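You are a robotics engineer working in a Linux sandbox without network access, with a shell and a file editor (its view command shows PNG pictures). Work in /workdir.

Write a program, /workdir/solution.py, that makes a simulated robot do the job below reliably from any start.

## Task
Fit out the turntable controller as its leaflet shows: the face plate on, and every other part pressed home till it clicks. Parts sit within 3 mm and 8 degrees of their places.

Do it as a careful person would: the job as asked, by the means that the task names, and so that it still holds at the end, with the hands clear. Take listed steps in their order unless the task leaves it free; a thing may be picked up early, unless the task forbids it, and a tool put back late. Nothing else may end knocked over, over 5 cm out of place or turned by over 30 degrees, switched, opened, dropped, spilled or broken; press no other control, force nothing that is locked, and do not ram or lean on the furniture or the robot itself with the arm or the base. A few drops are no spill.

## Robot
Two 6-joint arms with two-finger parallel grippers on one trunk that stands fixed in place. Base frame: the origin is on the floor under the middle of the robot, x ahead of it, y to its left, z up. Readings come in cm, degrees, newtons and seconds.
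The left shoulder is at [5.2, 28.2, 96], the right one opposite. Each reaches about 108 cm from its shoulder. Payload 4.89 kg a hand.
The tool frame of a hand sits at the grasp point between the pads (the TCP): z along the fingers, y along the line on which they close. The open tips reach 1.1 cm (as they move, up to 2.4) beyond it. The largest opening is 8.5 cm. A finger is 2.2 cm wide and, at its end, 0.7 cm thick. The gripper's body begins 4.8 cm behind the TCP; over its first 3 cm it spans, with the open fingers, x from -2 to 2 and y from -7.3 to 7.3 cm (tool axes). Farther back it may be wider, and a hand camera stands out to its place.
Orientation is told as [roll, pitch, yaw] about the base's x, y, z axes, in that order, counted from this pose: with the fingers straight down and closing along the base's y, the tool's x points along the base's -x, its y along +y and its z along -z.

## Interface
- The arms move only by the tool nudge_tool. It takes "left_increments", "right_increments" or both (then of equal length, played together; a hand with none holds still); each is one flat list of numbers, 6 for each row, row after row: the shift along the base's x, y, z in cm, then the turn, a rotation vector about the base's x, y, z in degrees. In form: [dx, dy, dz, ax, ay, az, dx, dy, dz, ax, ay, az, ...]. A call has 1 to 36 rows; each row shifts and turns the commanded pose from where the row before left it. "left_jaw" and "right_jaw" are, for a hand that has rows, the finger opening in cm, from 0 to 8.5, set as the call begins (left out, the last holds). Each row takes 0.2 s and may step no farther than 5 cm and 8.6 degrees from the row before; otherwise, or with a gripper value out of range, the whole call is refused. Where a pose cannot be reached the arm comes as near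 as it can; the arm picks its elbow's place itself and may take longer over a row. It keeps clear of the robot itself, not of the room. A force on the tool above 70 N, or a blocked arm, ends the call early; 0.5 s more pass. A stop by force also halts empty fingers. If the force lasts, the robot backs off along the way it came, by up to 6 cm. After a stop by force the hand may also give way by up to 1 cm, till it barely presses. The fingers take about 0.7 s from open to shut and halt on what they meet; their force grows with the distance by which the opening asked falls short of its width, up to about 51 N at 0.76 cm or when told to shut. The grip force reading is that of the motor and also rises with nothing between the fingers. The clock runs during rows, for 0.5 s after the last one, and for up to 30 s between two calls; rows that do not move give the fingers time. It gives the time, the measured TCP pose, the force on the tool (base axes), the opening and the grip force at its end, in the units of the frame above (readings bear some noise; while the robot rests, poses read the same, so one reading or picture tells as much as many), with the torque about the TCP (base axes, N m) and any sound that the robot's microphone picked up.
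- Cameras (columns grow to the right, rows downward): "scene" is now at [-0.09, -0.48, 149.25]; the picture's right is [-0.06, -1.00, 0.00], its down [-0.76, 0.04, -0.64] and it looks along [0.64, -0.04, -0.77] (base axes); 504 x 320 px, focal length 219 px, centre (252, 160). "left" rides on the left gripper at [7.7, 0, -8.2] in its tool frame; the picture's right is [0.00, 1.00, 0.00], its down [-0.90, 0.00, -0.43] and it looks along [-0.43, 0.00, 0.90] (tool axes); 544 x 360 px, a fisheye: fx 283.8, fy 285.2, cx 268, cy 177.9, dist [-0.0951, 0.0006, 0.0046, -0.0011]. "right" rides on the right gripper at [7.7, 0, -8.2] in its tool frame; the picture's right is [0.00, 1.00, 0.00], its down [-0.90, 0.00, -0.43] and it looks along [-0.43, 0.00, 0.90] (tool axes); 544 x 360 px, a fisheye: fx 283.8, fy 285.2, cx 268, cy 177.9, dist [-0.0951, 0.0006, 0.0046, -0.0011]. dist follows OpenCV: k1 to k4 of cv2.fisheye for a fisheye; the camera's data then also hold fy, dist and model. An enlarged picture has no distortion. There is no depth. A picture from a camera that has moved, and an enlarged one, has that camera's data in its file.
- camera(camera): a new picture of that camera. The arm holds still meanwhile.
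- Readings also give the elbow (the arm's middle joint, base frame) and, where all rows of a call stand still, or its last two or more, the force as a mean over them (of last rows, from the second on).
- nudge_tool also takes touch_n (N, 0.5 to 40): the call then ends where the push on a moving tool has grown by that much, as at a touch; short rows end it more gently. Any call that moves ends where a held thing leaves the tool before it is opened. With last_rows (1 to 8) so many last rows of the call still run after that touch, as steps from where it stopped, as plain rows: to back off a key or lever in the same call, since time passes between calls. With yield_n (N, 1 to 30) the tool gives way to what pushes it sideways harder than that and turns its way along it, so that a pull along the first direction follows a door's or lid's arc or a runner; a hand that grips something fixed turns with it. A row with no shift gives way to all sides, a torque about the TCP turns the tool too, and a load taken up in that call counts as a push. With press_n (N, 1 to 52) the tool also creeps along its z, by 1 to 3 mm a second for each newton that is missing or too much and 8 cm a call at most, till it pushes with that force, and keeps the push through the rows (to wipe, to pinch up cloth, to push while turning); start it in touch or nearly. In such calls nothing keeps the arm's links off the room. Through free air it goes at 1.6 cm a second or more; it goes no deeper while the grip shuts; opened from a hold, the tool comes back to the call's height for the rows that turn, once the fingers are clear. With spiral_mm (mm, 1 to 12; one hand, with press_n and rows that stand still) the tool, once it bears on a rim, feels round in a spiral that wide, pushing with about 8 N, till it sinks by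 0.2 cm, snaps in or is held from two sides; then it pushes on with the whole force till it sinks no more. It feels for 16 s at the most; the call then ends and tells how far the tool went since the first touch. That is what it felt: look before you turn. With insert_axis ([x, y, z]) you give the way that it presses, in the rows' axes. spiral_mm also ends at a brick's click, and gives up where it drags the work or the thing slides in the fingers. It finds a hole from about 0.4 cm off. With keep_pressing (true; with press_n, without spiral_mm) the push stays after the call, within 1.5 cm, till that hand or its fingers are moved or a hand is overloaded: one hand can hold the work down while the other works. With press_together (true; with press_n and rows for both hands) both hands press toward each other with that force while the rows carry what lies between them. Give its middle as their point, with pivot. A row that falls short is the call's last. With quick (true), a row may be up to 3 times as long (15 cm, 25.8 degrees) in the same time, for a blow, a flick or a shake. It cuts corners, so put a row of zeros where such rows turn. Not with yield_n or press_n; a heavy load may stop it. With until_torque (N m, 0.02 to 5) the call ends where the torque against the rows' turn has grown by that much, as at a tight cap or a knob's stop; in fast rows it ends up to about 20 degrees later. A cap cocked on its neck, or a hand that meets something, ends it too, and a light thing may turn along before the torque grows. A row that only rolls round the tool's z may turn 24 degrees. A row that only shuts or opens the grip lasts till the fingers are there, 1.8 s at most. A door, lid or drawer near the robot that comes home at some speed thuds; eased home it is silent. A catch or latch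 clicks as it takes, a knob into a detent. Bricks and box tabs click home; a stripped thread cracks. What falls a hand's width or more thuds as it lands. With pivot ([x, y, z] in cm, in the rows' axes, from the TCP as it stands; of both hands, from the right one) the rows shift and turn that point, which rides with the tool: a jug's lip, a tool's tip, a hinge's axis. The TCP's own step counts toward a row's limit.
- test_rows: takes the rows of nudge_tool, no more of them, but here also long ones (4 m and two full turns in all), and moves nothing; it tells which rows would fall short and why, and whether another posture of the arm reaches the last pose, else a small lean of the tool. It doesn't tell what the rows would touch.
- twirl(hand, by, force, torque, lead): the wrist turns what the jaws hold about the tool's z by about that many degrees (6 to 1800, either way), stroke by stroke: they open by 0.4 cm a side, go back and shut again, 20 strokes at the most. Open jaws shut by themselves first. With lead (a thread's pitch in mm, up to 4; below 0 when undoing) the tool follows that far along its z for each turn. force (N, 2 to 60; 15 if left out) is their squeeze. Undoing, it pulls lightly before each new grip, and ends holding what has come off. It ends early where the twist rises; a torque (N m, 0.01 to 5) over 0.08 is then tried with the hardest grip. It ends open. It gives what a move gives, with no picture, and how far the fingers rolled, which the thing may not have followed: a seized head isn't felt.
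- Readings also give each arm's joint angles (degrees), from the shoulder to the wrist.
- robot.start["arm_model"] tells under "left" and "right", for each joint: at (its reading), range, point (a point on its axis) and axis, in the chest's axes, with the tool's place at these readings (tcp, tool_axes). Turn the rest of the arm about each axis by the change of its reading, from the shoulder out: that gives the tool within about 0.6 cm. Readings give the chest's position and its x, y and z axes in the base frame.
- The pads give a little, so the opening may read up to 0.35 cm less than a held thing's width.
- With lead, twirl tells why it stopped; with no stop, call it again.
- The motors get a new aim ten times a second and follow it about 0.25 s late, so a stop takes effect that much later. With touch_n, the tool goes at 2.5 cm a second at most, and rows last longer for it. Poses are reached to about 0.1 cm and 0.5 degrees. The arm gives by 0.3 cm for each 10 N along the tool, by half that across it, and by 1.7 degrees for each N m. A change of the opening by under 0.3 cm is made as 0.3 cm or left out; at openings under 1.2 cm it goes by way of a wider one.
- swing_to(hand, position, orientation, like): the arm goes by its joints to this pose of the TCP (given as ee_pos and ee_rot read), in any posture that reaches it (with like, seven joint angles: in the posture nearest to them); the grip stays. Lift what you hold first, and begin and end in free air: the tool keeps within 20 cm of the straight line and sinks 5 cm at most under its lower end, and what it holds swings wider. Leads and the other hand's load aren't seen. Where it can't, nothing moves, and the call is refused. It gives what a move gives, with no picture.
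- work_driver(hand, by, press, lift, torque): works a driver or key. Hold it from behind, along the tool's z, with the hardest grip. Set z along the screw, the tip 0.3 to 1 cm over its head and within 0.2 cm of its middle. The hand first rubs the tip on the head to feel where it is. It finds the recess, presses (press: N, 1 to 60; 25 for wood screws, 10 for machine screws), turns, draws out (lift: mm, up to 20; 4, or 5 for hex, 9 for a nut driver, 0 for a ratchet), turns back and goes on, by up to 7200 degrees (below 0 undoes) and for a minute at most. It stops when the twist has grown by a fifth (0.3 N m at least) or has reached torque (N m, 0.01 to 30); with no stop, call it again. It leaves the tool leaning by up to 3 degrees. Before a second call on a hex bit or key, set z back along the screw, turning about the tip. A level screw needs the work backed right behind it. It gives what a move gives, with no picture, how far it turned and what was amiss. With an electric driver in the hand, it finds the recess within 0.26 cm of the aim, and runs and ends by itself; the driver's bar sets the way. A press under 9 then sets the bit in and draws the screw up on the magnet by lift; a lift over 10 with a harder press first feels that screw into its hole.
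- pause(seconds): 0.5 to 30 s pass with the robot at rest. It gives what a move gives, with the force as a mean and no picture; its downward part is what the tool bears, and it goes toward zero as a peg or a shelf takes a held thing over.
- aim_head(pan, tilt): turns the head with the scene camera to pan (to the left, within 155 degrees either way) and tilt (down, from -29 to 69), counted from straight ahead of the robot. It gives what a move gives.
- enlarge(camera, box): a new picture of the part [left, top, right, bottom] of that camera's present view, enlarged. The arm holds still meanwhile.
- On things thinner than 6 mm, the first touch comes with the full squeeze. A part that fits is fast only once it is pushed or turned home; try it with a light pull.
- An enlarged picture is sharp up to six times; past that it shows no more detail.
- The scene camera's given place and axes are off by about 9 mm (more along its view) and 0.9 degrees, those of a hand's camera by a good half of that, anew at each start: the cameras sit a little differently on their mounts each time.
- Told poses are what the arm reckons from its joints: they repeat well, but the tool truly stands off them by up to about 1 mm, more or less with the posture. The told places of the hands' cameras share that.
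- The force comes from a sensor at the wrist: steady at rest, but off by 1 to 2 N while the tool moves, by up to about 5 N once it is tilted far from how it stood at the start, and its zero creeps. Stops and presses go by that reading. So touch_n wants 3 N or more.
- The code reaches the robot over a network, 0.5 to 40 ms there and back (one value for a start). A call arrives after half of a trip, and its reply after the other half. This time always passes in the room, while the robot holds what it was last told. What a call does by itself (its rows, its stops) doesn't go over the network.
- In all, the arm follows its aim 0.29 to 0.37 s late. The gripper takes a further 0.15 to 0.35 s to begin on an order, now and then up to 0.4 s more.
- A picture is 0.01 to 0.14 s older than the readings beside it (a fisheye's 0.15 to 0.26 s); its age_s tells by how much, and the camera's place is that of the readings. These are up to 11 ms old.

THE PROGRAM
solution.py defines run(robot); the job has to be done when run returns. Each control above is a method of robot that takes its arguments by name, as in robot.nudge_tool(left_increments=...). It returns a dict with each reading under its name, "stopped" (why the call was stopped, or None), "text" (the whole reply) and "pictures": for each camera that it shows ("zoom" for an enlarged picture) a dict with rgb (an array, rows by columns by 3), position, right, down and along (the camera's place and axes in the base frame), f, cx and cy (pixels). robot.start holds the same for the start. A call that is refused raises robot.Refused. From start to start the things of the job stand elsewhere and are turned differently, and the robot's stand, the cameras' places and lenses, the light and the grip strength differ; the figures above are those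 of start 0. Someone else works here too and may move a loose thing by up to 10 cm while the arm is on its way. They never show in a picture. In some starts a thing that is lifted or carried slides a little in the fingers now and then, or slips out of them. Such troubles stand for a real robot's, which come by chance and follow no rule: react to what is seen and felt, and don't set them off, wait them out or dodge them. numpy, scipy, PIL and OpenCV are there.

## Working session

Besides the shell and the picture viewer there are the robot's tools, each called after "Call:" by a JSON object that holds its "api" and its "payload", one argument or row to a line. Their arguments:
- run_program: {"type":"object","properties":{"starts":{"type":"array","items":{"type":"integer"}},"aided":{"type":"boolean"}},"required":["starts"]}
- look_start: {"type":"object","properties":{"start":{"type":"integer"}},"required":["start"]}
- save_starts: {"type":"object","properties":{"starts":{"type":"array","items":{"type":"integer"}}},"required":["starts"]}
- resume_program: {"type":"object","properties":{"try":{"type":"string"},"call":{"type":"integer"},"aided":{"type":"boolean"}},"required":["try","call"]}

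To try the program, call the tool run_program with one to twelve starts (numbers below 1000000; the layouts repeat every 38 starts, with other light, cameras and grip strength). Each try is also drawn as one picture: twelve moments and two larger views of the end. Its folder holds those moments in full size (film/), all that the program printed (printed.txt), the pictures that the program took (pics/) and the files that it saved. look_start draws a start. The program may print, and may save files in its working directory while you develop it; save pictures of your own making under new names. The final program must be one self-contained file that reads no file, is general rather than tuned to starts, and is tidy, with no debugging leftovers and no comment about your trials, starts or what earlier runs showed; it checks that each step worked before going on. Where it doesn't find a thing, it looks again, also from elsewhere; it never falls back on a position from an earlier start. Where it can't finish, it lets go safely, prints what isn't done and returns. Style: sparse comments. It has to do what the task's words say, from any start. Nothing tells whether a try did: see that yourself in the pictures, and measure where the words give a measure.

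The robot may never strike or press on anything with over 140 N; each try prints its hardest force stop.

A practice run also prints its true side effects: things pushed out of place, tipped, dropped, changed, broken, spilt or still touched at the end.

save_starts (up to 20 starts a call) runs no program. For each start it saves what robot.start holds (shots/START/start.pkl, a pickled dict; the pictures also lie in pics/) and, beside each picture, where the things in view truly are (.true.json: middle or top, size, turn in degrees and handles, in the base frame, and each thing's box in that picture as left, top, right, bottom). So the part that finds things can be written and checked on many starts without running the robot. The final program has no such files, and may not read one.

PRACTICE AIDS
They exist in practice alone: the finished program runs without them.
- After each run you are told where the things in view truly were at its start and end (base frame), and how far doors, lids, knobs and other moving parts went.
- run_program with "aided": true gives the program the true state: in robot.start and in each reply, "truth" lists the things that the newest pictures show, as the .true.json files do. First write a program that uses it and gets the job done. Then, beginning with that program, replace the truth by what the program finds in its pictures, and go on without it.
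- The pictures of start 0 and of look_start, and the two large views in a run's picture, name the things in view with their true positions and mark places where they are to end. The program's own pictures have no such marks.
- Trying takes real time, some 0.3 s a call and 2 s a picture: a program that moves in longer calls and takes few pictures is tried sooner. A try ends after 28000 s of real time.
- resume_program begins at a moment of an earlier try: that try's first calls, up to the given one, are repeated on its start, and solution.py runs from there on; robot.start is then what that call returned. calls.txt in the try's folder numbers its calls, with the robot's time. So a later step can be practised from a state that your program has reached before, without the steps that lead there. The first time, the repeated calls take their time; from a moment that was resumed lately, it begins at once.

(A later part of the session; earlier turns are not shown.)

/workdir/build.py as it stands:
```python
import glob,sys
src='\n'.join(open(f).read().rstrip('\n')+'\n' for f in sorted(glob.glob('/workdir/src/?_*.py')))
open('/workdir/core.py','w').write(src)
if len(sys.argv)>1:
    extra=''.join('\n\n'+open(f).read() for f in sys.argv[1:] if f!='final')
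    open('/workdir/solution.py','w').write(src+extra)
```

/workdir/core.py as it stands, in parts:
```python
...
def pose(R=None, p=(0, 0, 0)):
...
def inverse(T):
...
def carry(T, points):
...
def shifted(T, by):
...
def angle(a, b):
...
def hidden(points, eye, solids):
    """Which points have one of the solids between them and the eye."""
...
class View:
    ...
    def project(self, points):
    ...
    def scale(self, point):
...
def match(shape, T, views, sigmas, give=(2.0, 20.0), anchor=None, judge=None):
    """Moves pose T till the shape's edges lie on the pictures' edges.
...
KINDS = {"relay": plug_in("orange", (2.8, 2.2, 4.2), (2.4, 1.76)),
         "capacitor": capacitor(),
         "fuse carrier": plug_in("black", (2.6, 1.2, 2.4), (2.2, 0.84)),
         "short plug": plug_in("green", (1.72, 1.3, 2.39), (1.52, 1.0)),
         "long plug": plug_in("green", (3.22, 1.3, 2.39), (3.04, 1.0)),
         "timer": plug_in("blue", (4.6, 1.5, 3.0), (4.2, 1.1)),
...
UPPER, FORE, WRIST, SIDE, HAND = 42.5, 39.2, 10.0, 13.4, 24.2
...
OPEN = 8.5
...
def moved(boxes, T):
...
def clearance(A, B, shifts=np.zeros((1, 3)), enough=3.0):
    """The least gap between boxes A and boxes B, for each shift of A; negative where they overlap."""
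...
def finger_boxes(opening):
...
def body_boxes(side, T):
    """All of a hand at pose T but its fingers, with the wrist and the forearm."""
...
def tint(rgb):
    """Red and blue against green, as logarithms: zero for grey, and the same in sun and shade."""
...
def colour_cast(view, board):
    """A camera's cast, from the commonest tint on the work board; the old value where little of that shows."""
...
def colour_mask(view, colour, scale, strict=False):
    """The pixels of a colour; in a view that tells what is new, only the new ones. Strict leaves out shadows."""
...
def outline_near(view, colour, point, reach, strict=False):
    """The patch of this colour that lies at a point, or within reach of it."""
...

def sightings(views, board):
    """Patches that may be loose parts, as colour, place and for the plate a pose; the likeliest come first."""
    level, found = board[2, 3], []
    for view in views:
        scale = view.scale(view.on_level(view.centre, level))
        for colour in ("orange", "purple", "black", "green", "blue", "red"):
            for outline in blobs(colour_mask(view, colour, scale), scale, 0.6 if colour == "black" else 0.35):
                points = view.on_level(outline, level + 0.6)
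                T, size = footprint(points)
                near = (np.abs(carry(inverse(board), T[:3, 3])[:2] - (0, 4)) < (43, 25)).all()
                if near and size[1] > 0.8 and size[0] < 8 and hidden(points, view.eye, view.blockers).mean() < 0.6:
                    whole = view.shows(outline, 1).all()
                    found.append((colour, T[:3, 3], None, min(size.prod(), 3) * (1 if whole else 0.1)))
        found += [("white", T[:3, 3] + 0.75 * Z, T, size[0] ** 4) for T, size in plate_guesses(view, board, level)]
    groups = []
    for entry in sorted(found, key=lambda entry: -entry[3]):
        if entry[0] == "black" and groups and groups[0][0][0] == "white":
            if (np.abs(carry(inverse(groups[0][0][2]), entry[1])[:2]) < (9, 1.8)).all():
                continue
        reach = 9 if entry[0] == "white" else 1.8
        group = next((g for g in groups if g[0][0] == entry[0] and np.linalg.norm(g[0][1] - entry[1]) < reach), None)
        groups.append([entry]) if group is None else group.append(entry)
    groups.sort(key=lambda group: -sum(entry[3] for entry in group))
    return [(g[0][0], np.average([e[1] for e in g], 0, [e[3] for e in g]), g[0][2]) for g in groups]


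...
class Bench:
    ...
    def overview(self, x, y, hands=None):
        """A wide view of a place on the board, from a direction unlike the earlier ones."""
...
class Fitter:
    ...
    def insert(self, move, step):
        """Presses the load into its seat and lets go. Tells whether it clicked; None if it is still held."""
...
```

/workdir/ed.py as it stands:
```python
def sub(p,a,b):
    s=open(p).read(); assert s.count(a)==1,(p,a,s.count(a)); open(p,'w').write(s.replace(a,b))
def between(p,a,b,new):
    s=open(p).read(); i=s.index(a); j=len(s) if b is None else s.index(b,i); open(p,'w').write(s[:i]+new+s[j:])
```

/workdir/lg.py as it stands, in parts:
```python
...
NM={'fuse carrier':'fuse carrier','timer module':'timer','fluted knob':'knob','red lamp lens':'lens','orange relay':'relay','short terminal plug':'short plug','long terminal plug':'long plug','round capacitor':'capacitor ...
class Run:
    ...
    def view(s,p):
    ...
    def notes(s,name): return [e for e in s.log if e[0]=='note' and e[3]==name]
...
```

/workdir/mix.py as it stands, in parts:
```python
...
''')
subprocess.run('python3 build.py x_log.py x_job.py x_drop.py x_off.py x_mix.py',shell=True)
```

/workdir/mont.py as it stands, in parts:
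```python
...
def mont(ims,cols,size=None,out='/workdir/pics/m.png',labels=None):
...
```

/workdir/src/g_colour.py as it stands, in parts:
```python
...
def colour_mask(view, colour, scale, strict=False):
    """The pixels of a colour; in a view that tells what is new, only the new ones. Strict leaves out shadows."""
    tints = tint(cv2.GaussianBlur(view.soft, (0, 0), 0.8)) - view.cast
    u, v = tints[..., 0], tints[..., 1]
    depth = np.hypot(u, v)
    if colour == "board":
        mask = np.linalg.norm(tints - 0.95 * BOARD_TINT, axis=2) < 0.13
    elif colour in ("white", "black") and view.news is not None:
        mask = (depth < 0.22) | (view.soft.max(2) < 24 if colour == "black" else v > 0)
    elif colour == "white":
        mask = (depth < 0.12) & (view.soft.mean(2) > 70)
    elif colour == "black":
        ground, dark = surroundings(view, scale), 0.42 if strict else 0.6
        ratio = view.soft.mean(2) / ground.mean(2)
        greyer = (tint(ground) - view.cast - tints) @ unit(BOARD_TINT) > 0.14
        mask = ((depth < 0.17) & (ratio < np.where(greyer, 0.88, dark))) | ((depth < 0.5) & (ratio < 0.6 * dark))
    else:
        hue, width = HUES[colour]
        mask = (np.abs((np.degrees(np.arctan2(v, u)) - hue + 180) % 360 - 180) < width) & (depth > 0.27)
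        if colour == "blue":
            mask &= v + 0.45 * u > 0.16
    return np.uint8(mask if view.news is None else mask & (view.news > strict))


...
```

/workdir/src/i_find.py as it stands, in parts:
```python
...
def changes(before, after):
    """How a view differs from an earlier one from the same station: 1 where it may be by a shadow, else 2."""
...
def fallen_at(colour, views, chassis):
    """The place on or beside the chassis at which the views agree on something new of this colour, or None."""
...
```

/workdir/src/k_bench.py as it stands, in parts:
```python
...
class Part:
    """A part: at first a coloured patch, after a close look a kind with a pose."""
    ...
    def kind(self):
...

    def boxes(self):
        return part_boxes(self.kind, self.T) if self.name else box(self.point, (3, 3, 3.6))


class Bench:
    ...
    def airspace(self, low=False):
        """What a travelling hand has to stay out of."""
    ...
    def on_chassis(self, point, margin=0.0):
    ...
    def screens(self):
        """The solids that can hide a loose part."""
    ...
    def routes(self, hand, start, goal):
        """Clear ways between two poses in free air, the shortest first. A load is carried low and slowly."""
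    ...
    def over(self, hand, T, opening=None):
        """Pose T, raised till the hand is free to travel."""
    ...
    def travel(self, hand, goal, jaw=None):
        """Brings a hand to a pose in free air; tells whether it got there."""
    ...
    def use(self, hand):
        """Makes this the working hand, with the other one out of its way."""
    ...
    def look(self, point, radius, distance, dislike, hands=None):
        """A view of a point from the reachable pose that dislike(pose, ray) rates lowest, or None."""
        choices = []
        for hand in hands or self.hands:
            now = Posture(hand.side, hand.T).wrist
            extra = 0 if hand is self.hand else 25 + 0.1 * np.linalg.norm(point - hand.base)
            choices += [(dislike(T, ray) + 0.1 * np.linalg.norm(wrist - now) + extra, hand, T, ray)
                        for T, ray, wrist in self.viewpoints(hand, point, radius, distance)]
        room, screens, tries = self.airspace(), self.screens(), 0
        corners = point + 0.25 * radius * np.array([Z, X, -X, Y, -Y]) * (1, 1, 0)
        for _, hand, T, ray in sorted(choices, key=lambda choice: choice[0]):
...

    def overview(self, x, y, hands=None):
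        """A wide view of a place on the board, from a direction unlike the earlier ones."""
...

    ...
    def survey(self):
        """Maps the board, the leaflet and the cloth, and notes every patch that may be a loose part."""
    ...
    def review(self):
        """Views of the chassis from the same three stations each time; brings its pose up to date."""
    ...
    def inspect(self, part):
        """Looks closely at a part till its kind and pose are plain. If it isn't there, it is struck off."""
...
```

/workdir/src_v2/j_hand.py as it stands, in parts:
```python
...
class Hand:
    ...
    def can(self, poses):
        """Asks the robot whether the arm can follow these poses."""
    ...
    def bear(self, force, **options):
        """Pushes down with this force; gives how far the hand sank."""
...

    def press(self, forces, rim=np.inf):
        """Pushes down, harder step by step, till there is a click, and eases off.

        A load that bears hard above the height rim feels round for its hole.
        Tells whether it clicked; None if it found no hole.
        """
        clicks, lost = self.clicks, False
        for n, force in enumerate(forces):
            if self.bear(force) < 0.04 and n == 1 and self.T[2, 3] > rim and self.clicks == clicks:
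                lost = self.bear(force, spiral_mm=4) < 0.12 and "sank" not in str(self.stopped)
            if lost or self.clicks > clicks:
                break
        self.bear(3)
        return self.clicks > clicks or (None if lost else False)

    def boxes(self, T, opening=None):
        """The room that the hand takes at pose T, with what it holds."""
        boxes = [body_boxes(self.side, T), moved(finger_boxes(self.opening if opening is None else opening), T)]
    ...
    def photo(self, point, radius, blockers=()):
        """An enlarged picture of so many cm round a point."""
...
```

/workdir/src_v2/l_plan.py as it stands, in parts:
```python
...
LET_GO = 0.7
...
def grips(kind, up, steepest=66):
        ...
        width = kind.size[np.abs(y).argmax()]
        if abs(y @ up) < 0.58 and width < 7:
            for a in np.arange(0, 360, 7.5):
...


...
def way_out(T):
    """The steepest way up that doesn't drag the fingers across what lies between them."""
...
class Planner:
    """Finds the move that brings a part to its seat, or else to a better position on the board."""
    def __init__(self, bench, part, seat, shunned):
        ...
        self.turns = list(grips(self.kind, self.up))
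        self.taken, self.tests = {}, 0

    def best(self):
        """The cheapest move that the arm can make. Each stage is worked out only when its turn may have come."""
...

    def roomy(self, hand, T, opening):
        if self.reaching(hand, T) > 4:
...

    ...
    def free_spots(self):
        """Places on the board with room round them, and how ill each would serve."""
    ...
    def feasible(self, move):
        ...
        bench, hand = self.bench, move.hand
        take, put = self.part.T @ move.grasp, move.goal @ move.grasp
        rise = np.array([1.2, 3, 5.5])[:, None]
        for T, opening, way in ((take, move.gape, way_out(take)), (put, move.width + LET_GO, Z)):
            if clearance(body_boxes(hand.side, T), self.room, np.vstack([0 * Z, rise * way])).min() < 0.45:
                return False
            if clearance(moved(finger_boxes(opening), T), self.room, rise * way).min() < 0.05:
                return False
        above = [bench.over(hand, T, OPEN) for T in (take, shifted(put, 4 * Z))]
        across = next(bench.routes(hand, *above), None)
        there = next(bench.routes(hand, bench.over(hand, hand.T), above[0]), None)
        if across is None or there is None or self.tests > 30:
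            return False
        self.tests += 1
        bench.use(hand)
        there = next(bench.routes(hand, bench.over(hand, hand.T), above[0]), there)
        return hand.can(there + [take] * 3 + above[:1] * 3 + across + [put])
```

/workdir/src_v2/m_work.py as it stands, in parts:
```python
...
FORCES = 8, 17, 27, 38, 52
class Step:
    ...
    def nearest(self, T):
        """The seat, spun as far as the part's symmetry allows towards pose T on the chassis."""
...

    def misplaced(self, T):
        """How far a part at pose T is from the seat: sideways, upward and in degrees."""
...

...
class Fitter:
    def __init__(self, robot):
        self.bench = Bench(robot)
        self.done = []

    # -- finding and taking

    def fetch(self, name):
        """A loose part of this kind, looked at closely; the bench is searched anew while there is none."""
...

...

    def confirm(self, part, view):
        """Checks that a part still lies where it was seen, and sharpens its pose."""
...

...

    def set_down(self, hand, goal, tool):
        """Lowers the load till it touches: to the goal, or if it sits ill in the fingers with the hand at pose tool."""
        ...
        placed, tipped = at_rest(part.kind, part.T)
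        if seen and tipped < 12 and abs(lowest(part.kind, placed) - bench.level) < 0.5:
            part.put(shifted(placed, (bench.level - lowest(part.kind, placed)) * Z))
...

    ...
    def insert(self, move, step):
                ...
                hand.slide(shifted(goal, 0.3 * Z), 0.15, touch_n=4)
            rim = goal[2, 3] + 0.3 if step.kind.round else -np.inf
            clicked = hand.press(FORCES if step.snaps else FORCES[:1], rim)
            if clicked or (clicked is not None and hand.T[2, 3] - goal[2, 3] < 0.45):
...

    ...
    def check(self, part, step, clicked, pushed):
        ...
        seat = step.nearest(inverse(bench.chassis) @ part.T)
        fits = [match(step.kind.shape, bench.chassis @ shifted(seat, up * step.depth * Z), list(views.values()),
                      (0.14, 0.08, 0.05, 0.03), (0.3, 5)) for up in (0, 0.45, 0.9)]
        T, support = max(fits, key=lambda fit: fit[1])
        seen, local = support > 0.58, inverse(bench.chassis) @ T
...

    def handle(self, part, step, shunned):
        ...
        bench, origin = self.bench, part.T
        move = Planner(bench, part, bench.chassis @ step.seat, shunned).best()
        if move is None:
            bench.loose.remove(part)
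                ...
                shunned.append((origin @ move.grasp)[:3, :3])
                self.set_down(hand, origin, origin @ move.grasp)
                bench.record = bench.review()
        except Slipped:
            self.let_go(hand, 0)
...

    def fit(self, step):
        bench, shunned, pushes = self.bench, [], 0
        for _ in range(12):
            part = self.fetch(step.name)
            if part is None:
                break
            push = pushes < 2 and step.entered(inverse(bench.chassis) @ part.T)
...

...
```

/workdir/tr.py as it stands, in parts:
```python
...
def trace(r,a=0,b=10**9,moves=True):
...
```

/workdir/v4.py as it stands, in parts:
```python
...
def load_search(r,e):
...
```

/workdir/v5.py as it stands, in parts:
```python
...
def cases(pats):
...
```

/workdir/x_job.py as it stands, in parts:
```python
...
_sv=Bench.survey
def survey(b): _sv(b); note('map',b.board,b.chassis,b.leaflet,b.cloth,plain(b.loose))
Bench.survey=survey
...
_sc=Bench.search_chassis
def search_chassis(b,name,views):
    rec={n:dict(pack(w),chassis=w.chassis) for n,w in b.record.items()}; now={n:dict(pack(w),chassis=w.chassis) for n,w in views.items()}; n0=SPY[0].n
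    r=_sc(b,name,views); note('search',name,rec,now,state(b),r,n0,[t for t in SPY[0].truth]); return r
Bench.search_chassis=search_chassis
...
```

View /workdir/pics/m.png

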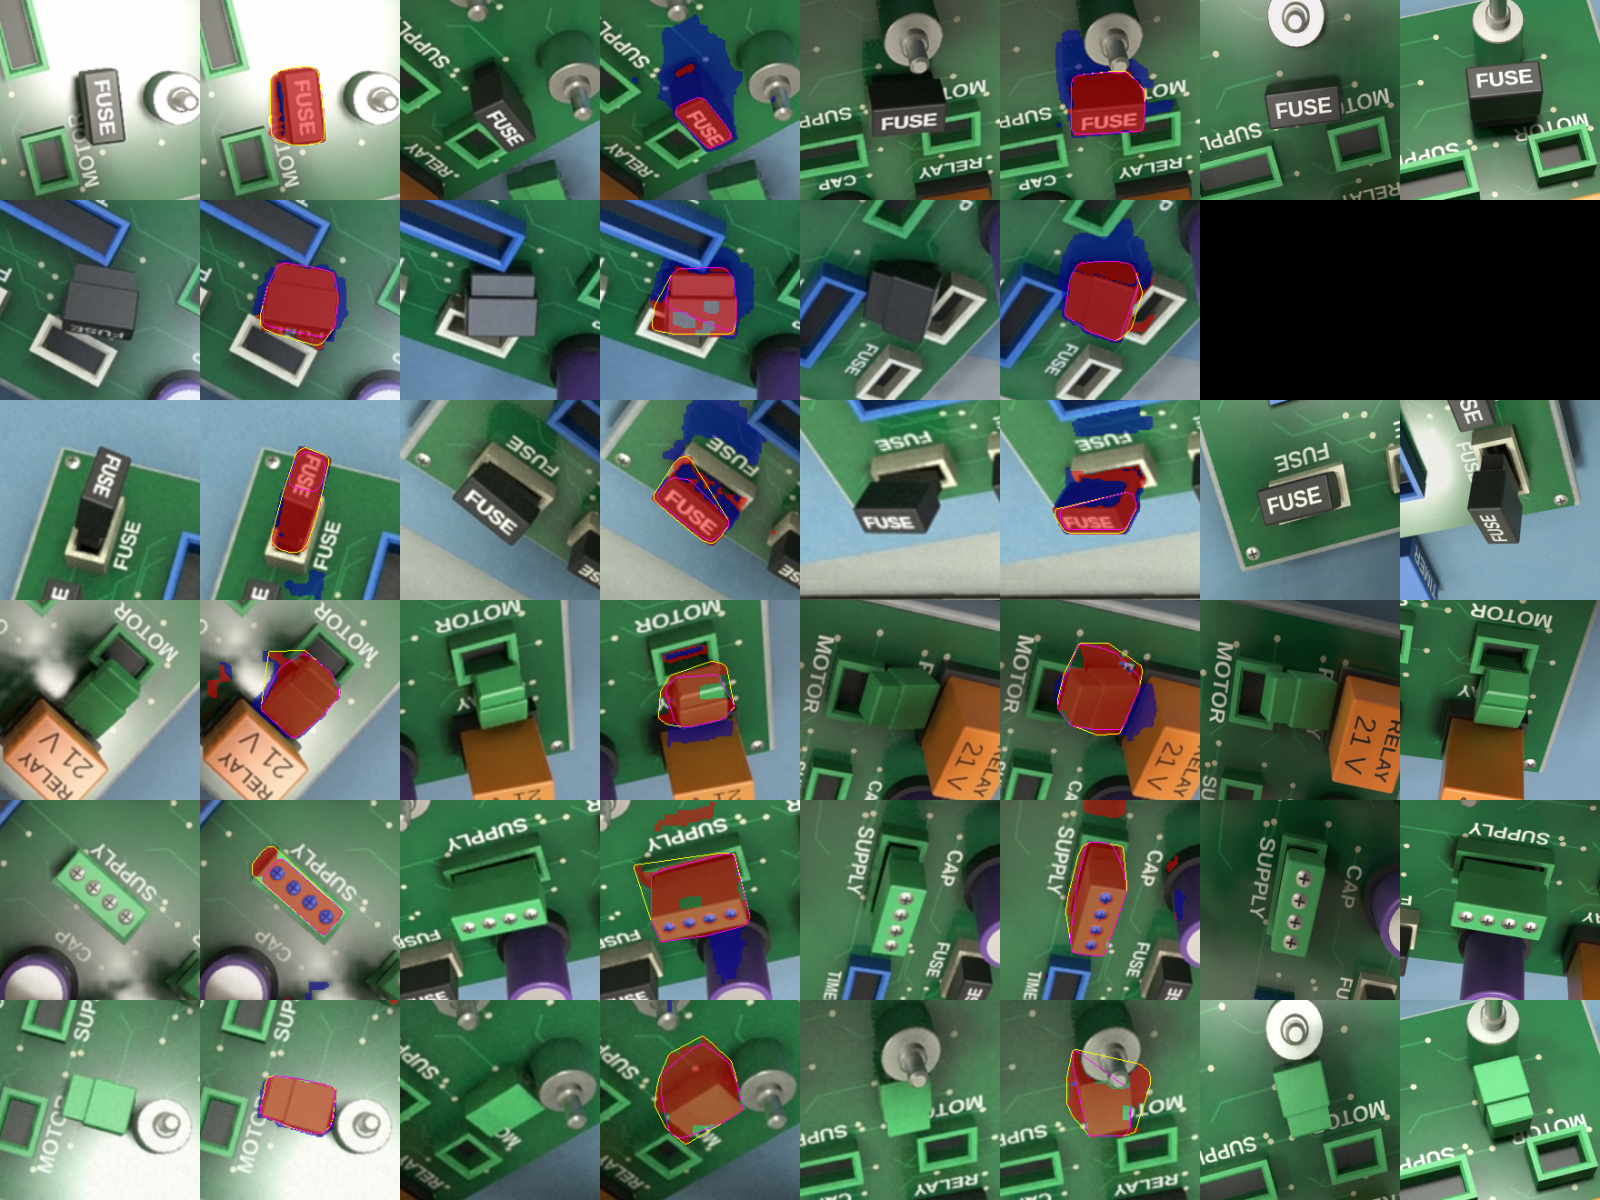

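```bash
cd /workdir && python3 - <<'E'
from ed import *
between('src/i_find.py','    old, new = np.log(old + 12)','    size = 2 * int(0.2','''    old, new = old * np.median((after.soft + 4) / (old + 4), axis=(0, 1)), after.soft
    changed = np.abs(np.log((new + 12) / (np.clip(new, cv2.erode(old, None), cv2.dilate(old, None)) + 12))).max(2) > 0.13
    shadow = ((new < old) & (new > 0.35 * old)).all(2) & (np.linalg.norm(tint(new) - tint(old), axis=2) < 0.2)
    news = np.uint8(changed) + (changed & ~shadow)
''')
E
python3 build.py; cat > v7.py <<'E'
from v5 import *
ims=[]
for spec in sys.argv[1:]:
    d,n=spec.split(':')
    for r,e,t,close in cases(['runs/'+d]):
        if e[1]!=int(n): continue
        rec,now,st=load_search(r,e); colour=KINDS[e[4]].colour
        for k in now: now[k].news=changes(rec[k],now[k])
        p=fallen_at(colour,list(now.values()),st['chassis']); print(p,t['centre'])
        for v in now.values():
            s=v.scale(p); im=v.rgb[:,:,::-1].copy(); m=colour_mask(v,colour,s)>0
            im[v.news>0]=im[v.news>0]*.5+(90,0,0); im[m]=v.rgb[:,:,::-1][m]*.5+(0,0,120)
            for strict,col in((0,(0,255,255)),(1,(255,0,255))):
                o=outline_near(v,colour,p,1.5,strict)
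                if o is not None: cv2.polylines(im,[np.int32(cv2.convexHull(o)[:,0])],True,col,1)
            cv2.circle(im,tuple(np.int32(v.project(p)).tolist()),5,(0,255,0),2); ims.append(im)
mont.mont(ims,3,(400,400))
E
python3 v7.py 018_start3:1089 018_start8:970
```

```text
[63.869 -0.403 76.577] [72.4, 2.6, 79.7]
[80.05  -8.792 81.637] [77.5, -10.1, 81.5]
```

View /workdir/pics/m.png

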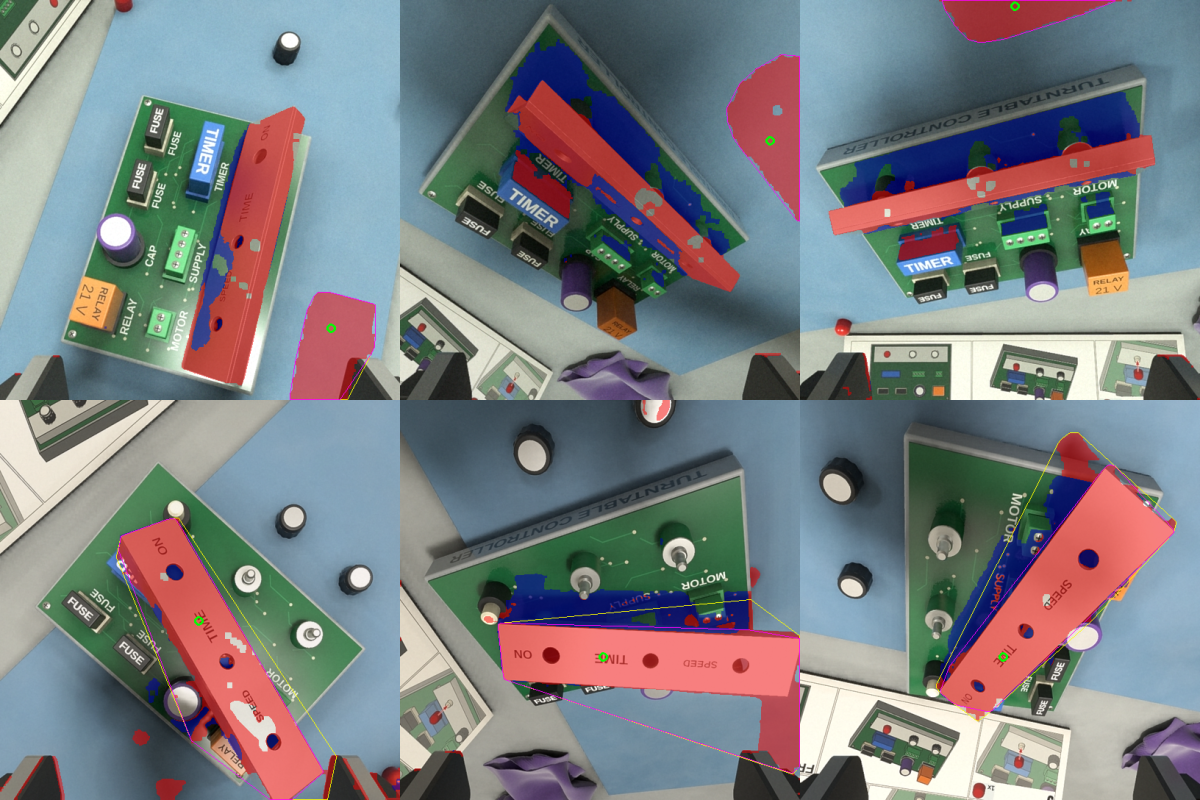

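```bash
cd /workdir && python3 - <<'E'
from ed import *
sub('src/g_colour.py','mask = (depth < 0.22) | (view.soft.max(2) < 24 if colour == "black" else v > 0)','mask = depth < (0.19 if colour == "white" else np.interp(view.soft.max(2), (25, 55), (0.6, 0.22)))')
E
python3 build.py; python3 v5.py 'runs/018_*' | grep -E "plate|fuse|knob|BAD|^[0-9]+ [0-9]+$"; python3 - <<'E'
import sys; sys.path.insert(0,'/workdir')
from tr import *
r=Run('34')
cpu={}
for e in r.notes('plan'): cpu.setdefault(e[4],[]).append(round(e[7]))
print(cpu)
E
python3 tr.py 34 | cut -c1-150 | grep -v press_n | awk '$1>560' | head -90
```

```text
018_start0 302 fuse carrier 0 off 0.08 tilt 76/70 sc 0.41 lead 0.18 2s  
018_start0 491 fuse carrier 0 none  0s BAD ([71.9, 1.5, 78.3], 90)
018_start2 310 fuse carrier 2 off 0.14 tilt 1/0 sc 0.49 lead 0.20 3s  
018_start2 533 fuse carrier 0 none  0s BAD ([59.7, 2.8, 78.9], 0)
018_start3 357 fuse carrier 2 none  0s  
018_start3 524 fuse carrier 2 off 0.10 tilt 18/17 sc 0.51 lead 0.12 4s  
018_start3 1020 face plate 2 off 0.04 tilt 1/0 sc 0.68 lead 0.00 2s  
018_start3 1035 face plate 2 off 0.06 tilt 1/0 sc 0.63 lead 0.00 2s  
018_start3 1089 face plate 2 off 0.09 tilt 49/49 sc 0.39 lead 0.00 3s  
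018_start3 1107 face plate 0 none  0s BAD ([72.4, 2.6, 79.7], 49)
018_start3 1152 face plate 0 none  0s BAD ([72.4, 2.6, 79.7], 49)
018_start8 361 fuse carrier 2 off 0.17 tilt 4/5 sc 0.57 lead 0.21 3s  
018_start8 450 fuse carrier 0 none  0s  
018_start8 970 face plate 2 off 0.15 tilt 24/25 sc 0.67 lead 0.00 2s  
018_start8 1027 knob 0 off 0.14 tilt 1/0 sc 0.79 lead 0.33 2s  
018_start8 1069 knob 0 off 0.19 tilt 0/0 sc 0.85 lead 0.38 2s  
28 32
{'relay': [0, 0], 'capacitor': [1, 4], 'fuse carrier': [0, 0, 0, 0, 0, 0, 0], 'short plug': [0, 0, 0], 'long plug': [1, 0, 0], 'timer': [0, 0], 'face plate': [0], 'knob': [2, 80, 82, 82, 69, 4], 'lens': [1, 1, 1]}
564 PLAN long plug at [ 46.7 -19.7  74.9] tilt 0 ('right', 'lean 0/0', 'w 1.3', 'gape 3.0', 'seat', array([ 46.7, -38.6,  77.7])) cpu 0.3
582 NOTE OFF long plug [-0.07 -0.31  0.  ]
612 NOTE check long plug True False True (array([0.  , 0.07, 2.74]), 0.76)
612 618 inspect blue [ 51.1 -56.6  75.5] True
619 PLAN timer at [ 50.  -57.3  75.6] tilt 90 ('right', 'lean 30/60', 'w 4.6', 'gape 6.3', 'board 0', array([ 46.1, -59.8,  74.9])) cpu 0.2
638 PLAN timer at [ 46.2 -59.8  74.9] tilt 0 ('right', 'lean 0/0', 'w 1.5', 'gape 3.2', 'seat', array([ 47. , -45.8,  77.7])) cpu 0.2
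655 NOTE OFF timer [-0.22  0.02  0.  ]
672 NOTE check timer True False True (array([0.13, 0.01, 2.46]), 0.8)
672 678 inspect white [ 34.3 -22.5  75.6] True
679 PLAN face plate at [ 34.2 -22.3  75. ] tilt 0 ('right', 'lean 0/0', 'w 4.0', 'gape 5.7', 'seat', array([ 41.8, -41. ,  78.2])) cpu 0.1
695 NOTE OFF face plate [-0.42 -0.1   0.  ]
688 711 insert False
721 NOTE check face plate False False True (array([0.08, 0.07, 0.89]), 0.79)
721 727 inspect black [ 32.  -63.8  75.5] True
728 PLAN knob at [ 31.5 -64.   74.9] tilt 3 ('right', 'lean 3/0', 'w 2.2', 'gape 3.9', 'seat', array([ 41.6, -34.8,  79.8])) cpu 1.9
744 NOTE OFF knob [0.21 0.31 0.  ]
761 NOTE check knob True False True (array([0.05, 0.07, 1.32]), 0.82)
761 767 inspect black [ 30.  -47.7  75.5] True
800 PLAN knob at [ 29.7 -48.3  74.9] tilt 0 None cpu 79.7
882 MAP 8 []
800 882 recover None
882 888 inspect black [ 29.9 -47.9  75.5] True
921 PLAN knob at [ 29.7 -48.3  74.9] tilt 0 None cpu 82.0
1011 MAP 8 []
921 1011 recover None
1031 1040 inspect black [ 29.9 -47.9  75.5] True
1073 PLAN knob at [ 29.8 -48.3  74.9] tilt 1 None cpu 82.2
1166 MAP 7 []
1073 1166 recover None
1166 1172 inspect black [ 30.  -47.8  75.5] True
1205 PLAN knob at [ 29.8 -48.3  74.9] tilt 1 None cpu 68.6
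1314 MAP 10 []
1205 1314 recover None
1314 1323 inspect black [ 29.9 -48.1  75.5] True
1348 PLAN knob at [ 29.7 -48.3  74.9] tilt 0 ('right', 'lean 15/15', 'w 2.2', 'gape 3.9', 'seat', array([ 41.8, -40.6,  79.9])) cpu 4.1
1364 NOTE OFF knob [-0.02 -0.2   0.  ]
1383 NOTE check knob True False True (array([0.03, 0.07, 0.39]), 0.9)
1383 1389 inspect red [ 56.5 -68.4  75.5] True
1390 PLAN lens at [ 56.4 -68.1  75. ] tilt 1 ('right', 'lean 1/0', 'w 1.7', 'gape 3.4', 'seat', array([ 42.1, -47.2,  79.8])) cpu 1.4
1406 NOTE OFF lens [0.17 0.38 0.  ]
1399 1415 insert False
1432 SEARCH lens True
1426 1432 recover None
1432 NOTE check lens False False False (array([0.03, 0.78, 3.11]), 0.18)
1433 PLAN lens at [ 42.2 -42.1  80.7] tilt 88 ('right', 'lean 65/23', 'w 1.7', 'gape 3.4', 'board 0', array([ 48.2, -59.8,  74.9])) cpu 0.7
1452 PLAN lens at [ 48.2 -59.8  74.9] tilt 0 ('right', 'lean 0/0', 'w 1.7', 'gape 3.4', 'seat', array([ 42. , -47.2,  79.7])) cpu 1.1
1484 NOTE check lens True False True (array([0.05, 0.05, 0.53]), 0.88)
```

```bash
cd /workdir && python3 - <<'E'
from tr import *
r=Run('34')
for e in r.notes('short'):
    if 767<e[1]<800 and e[1]%4==0 or 1323<e[1]<1348 and e[1]%6==0: print(e[1],e[4][:170])
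import collections
print(collections.Counter((e[1]//100*100) for e in r.notes('short')))
trace(r,1399,1416)
E
```

```text
772 left hand would fall short: row 8, 9, 10, 11, 12 (row 8: the arm would meet the other arm; short by 3.7 cm and 1.0 degrees; another posture of the arm reaches the last po
776 left hand would fall short: row 8, 9, 10, 11, 12 (row 8: the arm would meet the other arm; short by 2.5 cm and 1.0 degrees; another posture of the arm reaches the last po
780 left hand would fall short: row 9, 10, 11, 12, 13 (row 9: the arm would meet the other arm; short by 6.4 cm and 3.0 degrees; another posture of the arm reaches the last p
784 left hand would fall short: row 9, 10, 11, 12, 13 (row 9: the arm would meet the other arm; short by 6.4 cm and 3.0 degrees; another posture of the arm reaches the last p
788 left hand would fall short: row 8, 9, 10, 11, 12 (row 8: the arm would meet the other arm; short by 4.1 cm and 1.0 degrees; another posture of the arm reaches the last po
792 left hand would fall short: row 9, 10, 11, 12, 13 (row 9: the arm would meet the other arm; short by 11.9 cm and 2.0 degrees; another posture of the arm reaches the last 
796 left hand would fall short: row 9, 10, 11, 12, 13, 14 (row 9: the arm would meet the other arm; short by 11.9 cm and 2.0 degrees; another posture of the arm reaches the l
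1326 left hand would fall short: row 8, 9, 10, 11, 12 (row 8: the arm would meet the other arm; short by 4.2 cm and 2.0 degrees; another posture of the arm reaches the last po
1332 left hand would fall short: row 8, 9, 10, 11, 12 (row 8: the arm would meet the other arm; short by 4.2 cm and 2.0 degrees; another posture of the arm reaches the last po
1338 left hand would fall short: row 9, 10, 11, 12, 13, 14 (row 9: the arm would meet the other arm; short by 8.1 cm and 4.0 degrees; another posture of the arm reaches the la
1344 left hand would fall short: row 8, 9, 10, 11, 12, 13 (row 8: the arm would meet the other arm; short by 5.0 cm and 1.0 degrees; another posture of the arm reaches the las
Counter({1200: 88, 900: 85, 1100: 72, 800: 69, 1000: 58, 700: 30, 1300: 26, 100: 12})
1399 1616 r4  [ 56.35 -68.12  79.17] [   0.   -0. -101.] F [1. 1. 0.] w 1.68
1390 1399 pick True
1400 1617 r1  [ 56.36 -68.14  79.98] [   0.   -0. -101.] F [1. 0. 1.] w 1.68
1402 1622 r20  [ 42.13 -47.24  84.53] [  0.   0. -88.] F [1. 0. 0.] w 1.68
1403   match assembly [ 0.07 -0.03 -0.05 -0.06 -0.11 -0.01] 0.70
1403 1403 fits_at True
1404 1623 r1  [ 42.1  -47.27  84.61] [  0.   2. -88.] F [1. 0. 0.] w 1.68
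1405 1624 r5 touch_n=5 [ 42.07 -47.25  83.93] [  0.   2. -88.] F [1. 0. 1.] w 1.68
1406   match assembly [ 0.   -0.   -0.01 -0.07 -0.1  -0.01] 0.64
1406 1406 fits_at True
1402 1406 line_up 
1406 NOTE OFF lens [0.17 0.38 0.  ]
1407 1626 r3  [ 42.22 -46.88  83.93] [  0.   2. -88.] F [0. 0. 1.] w 1.68
1408 1628 r6 press_n=8 [ 42.22 -46.87  83.39] [  0.   2. -88.] F [-0.  1.  7.] w 1.68
1409 1630 r6 press_n=17 [ 42.23 -46.85  83.35] [  0.   2. -88.] F [-3.  2. 19.] w 1.68
1410 1631 r6 press_n=27 [ 42.32 -46.74  83.08] [  0.   2. -88.] F [ 1.  7. 25.] w 1.68
1411 1633 r6 press_n=38 [ 42.11 -46.72  82.51] [  0.   3. -88.] F [-9.  8. 34.] w 1.68
1412 1636 r9 press_n=52 [ 42.16 -46.77  82.25] [  0.   3. -88.] F [-12.   8.  53.] w 1.68
1413 1638 r9 press_n=3 [ 42.16 -46.86  82.29] [  0.   3. -88.] F [-2.  2.  4.] w 1.68
1414 1640 r5 jaw=2.38 [ 42.15 -46.86  82.3 ] [  0.   2. -88.] F [0. 0. 1.] w 2.4
1415 1642 r4  [ 42.2  -46.85  84.77] [  0.   2. -88.] F [1. 0. 0.] w 2.4
1399 1415 insert False
1416 1642 r1  [ 42.2  -46.86  86.51] [  0.   2. -88.] F [1. 0. 0.] w 2.4
```

```bash
cd /workdir && python3 v3.py 'runs/018_*' | grep -E "^[a-z]|s:" | cut -c1-110; python3 - <<'E'
from lg import *
import collections
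c=collections.Counter()
for d in glob.glob('runs/018_*'):
    for e in Run(d).log:
        if e[0]=='move' and 'spiral_mm' in e[5]: c[str(e[10])[25:110]]+=1
for k,v in c.items(): print(v,k)
E
```

```text
capacitor
    start16 8:0.83 17:0.82 17s:0.43 27:0.04* 3:0.04 xy0.13
    start32 8:0.87 17:0.87 17s:0.44 27:0.02* 3:0.02 xy0.15
    start34 8:0.88 17:0.88 17s:0.44 27:0.14* 3:0.14 xy0.37
    _start4 8:0.93 17:0.92 17s:0.92 3:0.93 xy0.93
fuse carrier
    _start0 8:0.50 17:0.49 17s:0.12 27:-0.28* 3:-0.27 xy0.46
    start16 8:0.60 17:0.59 17s:-0.37* 3:-0.37 xy0.23
    _start3 8:0.77 17:0.77 17s:0.72 3:0.73 xy0.29
    start32 8:0.74 17:0.74 17s:0.30 27:-0.07* 3:-0.06 xy0.09
    start34 8:0.74 17:0.74 17s:0.22 27:-0.02* 3:-0.01 xy0.14
    _start4 8:0.69 17:0.69 17s:0.38 27:0.23 38:-0.14* 3:-0.13 xy0.09
    _start4 8:0.74 17:0.74 17s:0.35 27:0.15 38:-0.10* 3:-0.10 xy0.12
relay
    start16 8:0.63 17:0.62 17s:0.19 27:0.19 38:0.01 52:-0.16* 3:-0.16 xy0.26
    start32 8:0.63 17:0.62 17s:0.18 27:0.17 38:-0.03 52:-0.24* 3:-0.23 xy0.34
short plug
long plug
    start16 8:0.85 17:0.84 17s:0.20* 3:0.20 xy0.26
    start32 8:0.80 17:0.80 17s:0.26 27:0.04* 3:0.04 xy0.15
    start34 8:0.85 17:0.85 17s:0.69 27:0.68 38:0.68 52:0.67 3:0.67 xy0.23
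    start34 8:0.65 17:0.64 17s:0.41 27:0.28 38:0.00* 3:0.01 xy0.11
    _start4 8:0.90 17:0.89 17s:0.79 27:0.77 38:0.75 52:-0.05* 3:-0.04 xy0.10
timer
    start16 8:0.71 17:0.70 17s:0.26 27:0.10 38:0.05 52:-0.16* 3:-0.16 xy0.21
    _start5 8:0.84 17:0.83 17s:0.13* 3:0.13 xy0.11
face plate
knob
    _start1 8:1.09 17:1.09 17s:0.06* 3:0.06 xy0.08
    start16 8:1.16 17:1.15 17s:0.02* 3:0.02 xy0.05
    start16 8:1.10 17:1.11 17s:-0.03* 3:-0.03 xy0.12
    start32 8:1.10 17:1.09 17s:-0.06* 3:-0.07 xy0.14
    start32 8:1.11 17:1.11 17s:0.00* 3:-0.01 xy0.07
    start34 8:1.12 17:1.12 17s:0.01* 3:0.01 xy0.15
    start34 8:1.10 17:1.10 17s:0.11 27:-0.03* 3:-0.03 xy0.08
    _start4 8:1.07 17:1.07 17s:0.07 27:-0.06* 3:-0.05 xy0.11
    _start4 8:1.12 17:1.12 17s:-0.02* 3:-0.03 xy0.09
lens
    start16 8:0.70 17:0.69 17s:-0.16* 3:-0.15 xy0.11
    start32 8:0.72 17:0.71 17s:0.09 27:-0.07* 3:-0.07 xy0.09
    _start4 8:0.57 17:0.56 17s:-0.12 27:-0.26* 3:-0.25 xy0.18
5 
26 and): it sank and bears again, or is held from two sides; the commanded pose is now t
1 nd): it sank and bears again, or is held from two sides; the commanded pose is now th
```

```bash
cd /workdir && cat > v8.py <<'E'
from lg import *
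import collections
D=collections.defaultdict(list)
for d in sorted(sum((glob.glob(p) for p in sys.argv[1:]),[])):
    try: r=Run(d)
    except Exception: continue
    tr={e[1]:e[4] for e in r.notes('truth')}
    for e in r.notes('load'):
        name,T0,T1,H,s0,s1,v,slack=e[4:]; k=KINDS[name]
        ts=[t for t in tr.get(v['n'],[]) if NM.get(t['name'])==name]
        if not ts: continue
        a,b=(carry(H@T,k.middle) for T in (T0,T1)); t=min(ts,key=lambda t:np.linalg.norm(a-t['centre']))
        ea,eb=(p-t['centre'] for p in (a,b)); tilt=angle((H@T1)[:3,2],Z)-t['tilt']
        D[name].append((np.hypot(*ea[:2]),ea[2],np.hypot(*eb[:2]),eb[2],tilt,s0))
        if np.hypot(*eb[:2])>.25 or abs(eb[2])>.35 or abs(tilt)>4 or s0<.4: print(d[5:],e[1],name,'prior',ea.round(2),'fit',eb.round(2),'tilt %.0f (%d) s %.2f %.2f'%(tilt,t['tilt'],s0,s1))
for k,v in D.items():
    v=np.array(v); print(k,len(v),'mean',v.mean(0).round(2),'sd',v.std(0).round(2))
E
python3 v8.py 'runs/018_*'
```

```text
018_start3 65 relay prior [-0.06  0.06 -0.07] fit [ 0.08  0.16 -0.14] tilt 7 (1) s 0.79 0.79
018_start3 371 fuse carrier prior [-0.14 -0.29 -0.31] fit [-0.11 -0.2  -0.31] tilt -48 (52) s 0.42 0.42
018_start3 538 fuse carrier prior [0.02 0.04 0.1 ] fit [-0.03 -0.01  0.02] tilt -90 (93) s 0.47 0.47
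018_start3 558 fuse carrier prior [ 0.45 -0.55 -0.23] fit [ 0.52 -0.68 -0.27] tilt -87 (88) s 0.42 0.42
018_start3 561 fuse carrier prior [ 0.59 -0.66 -0.24] fit [ 0.6  -0.65 -0.25] tilt -86 (88) s 0.38 0.52
018_start3 569 fuse carrier prior [ 0.58 -0.65 -0.22] fit [ 0.75 -0.84 -1.36] tilt -73 (88) s 0.34 0.52
018_start3 573 fuse carrier prior [ 0.18 -1.03 -1.34] fit [ 0.19 -1.08 -1.34] tilt -77 (90) s 0.44 0.44
018_start3 691 short plug prior [-0.04  0.07 -0.17] fit [-0.08  0.02 -0.2 ] tilt 0 (1) s 0.38 0.52
018_start3 1052 face plate prior [-0.12  0.05 -0.14] fit [-0.1   0.06 -0.15] tilt -5 (5) s 0.64 0.64
018_start3 1059 face plate prior [-0.09  0.06 -0.26] fit [-0.21  0.16 -0.1 ] tilt -2 (3) s 0.68 0.68
018_start34 558 long plug prior [0.07 0.02 0.1 ] fit [ 0.16  0.03 -0.05] tilt 4 (0) s 0.75 0.75
018_start4 419 short plug prior [-0.01 -0.08 -0.12] fit [-0.02 -0.09 -0.16] tilt 0 (1) s 0.39 0.48
018_start5 65 relay prior [-0.19  0.01 -0.18] fit [-0.09  0.08 -0.35] tilt -0 (1) s 0.70 0.70
018_start8 737 long plug prior [ 0.06 -0.15  0.14] fit [-0.09  0.41  0.52] tilt -14 (88) s 0.35 0.55
relay 32 mean [ 0.1  -0.11  0.11 -0.17  0.08  0.67] sd [0.05 0.08 0.05 0.07 1.43 0.07]
capacitor 34 mean [ 0.07  0.06  0.08  0.06 -0.05  0.75] sd [0.05 0.08 0.04 0.06 0.49 0.06]
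fuse carrier 73 mean [ 0.13 -0.1   0.15 -0.19 -5.9   0.63] sd [ 0.19  0.17  0.21  0.21 21.68  0.12]
short plug 32 mean [ 0.08 -0.06  0.1  -0.11  0.37  0.57] sd [0.05 0.08 0.04 0.07 1.43 0.1 ]
long plug 29 mean [ 0.08 -0.    0.11  0.01 -0.08  0.58] sd [0.04 0.07 0.07 0.13 3.06 0.09]
timer 28 mean [ 0.09 -0.04  0.09 -0.09  0.1   0.64] sd [0.07 0.05 0.05 0.09 0.91 0.06]
face plate 25 mean [ 0.08 -0.01  0.09 -0.   -0.41  0.73] sd [0.05 0.07 0.05 0.06 1.34 0.05]
knob 26 mean [ 0.06 -0.02  0.05 -0.02  0.08  0.86] sd [0.03 0.05 0.02 0.06 1.2  0.04]
lens 17 mean [ 0.07 -0.05  0.09 -0.1  -0.45  0.76] sd [0.04 0.09 0.04 0.1  2.01 0.05]
```

```bash
cd /workdir && python3 - <<'E'
from ed import *
W='src/m_work.py'
sub('src/j_hand.py','if self.bear(force) < 0.04 and n == 1','if self.bear(force) < (0.15 if self.T[2, 3] > rim + 0.35 else 0.05) and n == 1')
between('src/j_hand.py','    def press(','    def boxes(','''    def press(self, forces, rim=np.inf):
        """Pushes down, harder step by step, till there is a click, and eases off.

        A load that sticks above the height rim feels round for its hole.
        Tells whether it clicked; None if it found no hole.
        """
        clicks, lost = self.clicks, False
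        for n, force in enumerate(forces):
            sticks = self.bear(force) < 0.08 and self.T[2, 3] > rim
            if n == 1 and sticks and self.clicks == clicks:
                lost = self.bear(force, spiral_mm=4) < 0.12 and "sank" not in str(self.stopped)
            if lost or self.clicks > clicks:
                break
        self.bear(3)
        return self.clicks > clicks or (None if lost else False)

''')
sub(W,"rim = goal[2, 3] + 0.3 if step.kind.round else -np.inf\n            clicked = hand.press(FORCES if step.snaps else FORCES[:1], rim)","clicked = hand.press(FORCES if step.snaps else FORCES[:1], goal[2, 3] + (0.35 if step.kind.round else -1))")
sub(W,'''    def misplaced(self, T):''','''    def stages(self, chassis, T):
        """The poses near T that the part has when it is home, half in, and on the rim."""
        seat = self.nearest(inverse(chassis) @ T)
        return [chassis @ shifted(seat, up * self.depth * Z) for up in (0, 0.5, 1)]

    def misplaced(self, T):''')
sub(W,'''        self.done = []
''','''        self.step, self.done = None, []
''')
between(W,'    def fetch(','    def confirm(','''    def fetch(self):
        """A loose part for this step, looked at closely; the bench is searched anew while there is none."""
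        bench, name = self.bench, self.step.name
        for again in range(4):
            if again and not (again == 2 and self.search_chassis(bench.chassis)):
                bench.survey(wide=again > 1)
            while True:
                known = [part for part in bench.loose if part.name == name]
                if known:
                    return known[0]
                unknown = [part for part in bench.loose if part.colour == KINDS[name].colour and part.name is None]
                if not unknown:
                    break
                bench.inspect(unknown[0])
        return None

    def search_chassis(self, T, views=None):
        bench = self.bench
        views = views or bench.review()
        return bench.search_chassis(self.step.name, views, self.step.stages(bench.chassis, T))

    def recover(self, part, T, views=None):
        """Looks for a part that was last known at pose T, and then for whatever else has moved."""
        bench, point = self.bench, carry(T, part.kind.middle)
        if bench.on_chassis(point, 1 + part.kind.radius) and self.search_chassis(T, views):
            return
        guess = Part(part.colour, np.array([*point[:2], bench.level + 0.8]), T=shifted(T, (bench.level - T[2, 3]) * Z))
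        bench.loose.insert(0, guess)
        if bench.on_chassis(point) or not bench.inspect(guess):
            bench.survey()

''')
sub(W,'    def set_down(self, hand, goal, tool):','    def set_down(self, hand, goal, tool, doubted=False):')
sub(W,'        if seen and tipped < 12 and','        if seen and not doubted and tipped < 12 and')
sub(W,'''        fits = [match(step.kind.shape, bench.chassis @ shifted(seat, up * step.depth * Z), list(views.values()),
                      (0.14, 0.08, 0.05, 0.03), (0.3, 5)) for up in (0, 0.45, 0.9)]
''','''        fits = [match(step.kind.shape, T, list(views.values()), (0.14, 0.08, 0.05, 0.03), (0.3, 5))
                for T in step.stages(bench.chassis, part.T)]
''')
sub(W,'''        move = Planner(bench, part, bench.chassis @ step.seat, shunned).best()
''','''        planner = Planner(bench, part, bench.chassis @ step.seat, shunned)
        move = planner.best()
''')
sub(W,'''                self.set_down(hand, origin, origin @ move.grasp)
                bench.record = bench.review()
''','''                place = planner.spare_place(move, origin)
                self.set_down(hand, place, place @ move.grasp, doubted=True)
                bench.review()
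''')
sub(W,'''        bench, shunned, pushes = self.bench, [], 0
        for _ in range(12):
            part = self.fetch(step.name)
''','''        bench, shunned, pushes = self.bench, [], 0
        self.step = step
        for _ in range(14):
            part = self.fetch()
''')
P='src/l_plan.py'
sub(P,'self.taken, self.tests = {}, 0','self.taken, self.refused = {}, {hand: [] for hand in bench.hands}')
sub(P,'''    def roomy(self''','''    def spare_place(self, move, origin):
        """Where to stand a part that would not go in."""
        goals = (pose(move.goal[:3, :3], spot) for _, spot in self.free_spots())
        return next((T for T in goals if self.roomy(move.hand, T @ move.grasp, move.width + 2)), origin)

    def roomy(self''')
between(P,'        take, put = self.part.T @ move.grasp',None,'''        take, put = self.part.T @ move.grasp, move.goal @ move.grasp
        ends, refused = np.stack([take, put])[:, :3, :3], self.refused[hand]
        if len(refused) > 12 or any(np.linalg.norm(ends - other) < 0.5 for other in refused):
            return False
        rise = np.array([1.2, 3, 5.5])[:, None]
        for T, opening, way in ((take, move.gape, way_out(take)), (put, move.width + LET_GO, Z)):
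            if clearance(body_boxes(hand.side, T), self.room, np.vstack([0 * Z, rise * way])).min() < 0.45:
                return False
            if clearance(moved(finger_boxes(opening), T), self.room, rise * way).min() < 0.05:
                return False
        above = [bench.over(hand, T, OPEN) for T in (take, shifted(put, 4 * Z))]
        across = next(bench.routes(hand, *above), None)
        there = next(bench.routes(hand, bench.over(hand, hand.T), above[0]), None)
        if across is None or there is None:
            return False
        bench.use(hand)
        there = next(bench.routes(hand, bench.over(hand, hand.T), above[0]), there)
        if hand.can(there + [take] * 3 + above[:1] * 3 + across + [put]):
            return True
        refused.append(ends)
        return False
''')
sub(P,'if abs(y @ up) < 0.58 and width < 7:','if abs(y @ up) < 0.75 and width < 7:')
B='src/k_bench.py'
between(B,'        room, screens, tries = self.airspace()','    def overview','''        room, screens, refused = self.airspace(), self.screens(), {hand: [] for hand in self.hands}
        corners = point + 0.25 * radius * np.array([Z, X, -X, Y, -Y]) * (1, 1, 0)
        for _, hand, T, ray in sorted(choices, key=lambda choice: choice[0]):
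            wrist = carry(T, -HAND * Z)
            if len(refused[hand]) > 5 or any(np.linalg.norm(wrist - other) < 7 for other in refused[hand]):
                continue
            if clearance(hand.boxes(T, OPEN), room)[0] < 0.8:
                continue
            if radius < 10 and hidden(corners, point - distance * ray, screens).mean() > 0.3:
                continue
            self.use(hand)
            if self.travel(hand, T, None if hand.load else OPEN):
                view = hand.photo(point, radius)
                if radius > 10:
                    view.cast = hand.cast = colour_cast(view, self.board)
                return view
            refused[hand].append(wrist)
        return None

''')
E
grep -n "def survey" -A18 src/k_bench.py; grep -n "near = " src/i_find.py
```

```text
239:    def survey(self):
240-        """Maps the board, the leaflet and the cloth, and notes every patch that may be a loose part."""
241-        views = [self.overview(x, y) for x, y in ((-22, -4), (-22, 14), (0, 14), (0, -4), (22, -4), (22, 14))]
242-        views = [view for view in views if view]
243-        self.board = find_board(views, self.board)
244-        leaflet = find_leaflet(views, self.board)
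245-        self.leaflet = self.leaflet if leaflet is None else leaflet
246-        for view in views:
247-            view.blockers += self.screens()
248-        self.cloth = cloth_boxes(views, self.board)
249-        known, self.loose = [part for part in self.loose if part.name], []
250-        for colour, point, T in sightings(views, self.board):
251-            same = [p for p in known if p.colour == colour and np.linalg.norm(p.point - point) < 1.2]
252-            self.loose.append(same[0] if same else Part(colour, point, T=T))
253-            known = [p for p in known if p not in same[:1]]
254-
255-    def review(self):
256-        """Views of the chassis from the same three stations each time; brings its pose up to date."""
257-        for _ in range(3):
141:                near = (np.abs(carry(inverse(board), T[:3, 3])[:2] - (0, 4)) < (43, 25)).all()
```

```bash
cd /workdir && python3 - <<'E'
from ed import *
B='src/k_bench.py'
sub(B,'    def survey(self):','    def survey(self, wide=False):')
sub(B,'        views = [self.overview(x, y) for x, y in ((-22, -4), (-22, 14), (0, 14), (0, -4), (22, -4), (22, 14))]',
'        end = 29 if wide else 22\n        views = [self.overview(x, y) for x, y in ((-end, -4), (-end, 14), (0, 14), (0, -4), (end, -4), (end, 14))]')
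sub(B,'sightings(views, self.board):','sightings(views, self.board, end + 21):')
sub('src/i_find.py','def sightings(views, board):','def sightings(views, board, extent):')
sub('src/i_find.py','< (43, 25)).all()','< (extent, 25)).all()')
sub('x_job.py',"def survey(b): _sv(b);","def survey(b,**k): _sv(b,**k);")
sub('x_job.py',"def search_chassis(b,name,views):","def search_chassis(b,name,views,guesses):")
sub('x_job.py',"r=_sc(b,name,views);","r=_sc(b,name,views,guesses);")
E
python3 mix.py drop=0,2,3,4 && python3 -c "import solution" && python3 -m pyflakes core.py 2>/dev/null
```

```text
(no output)
```

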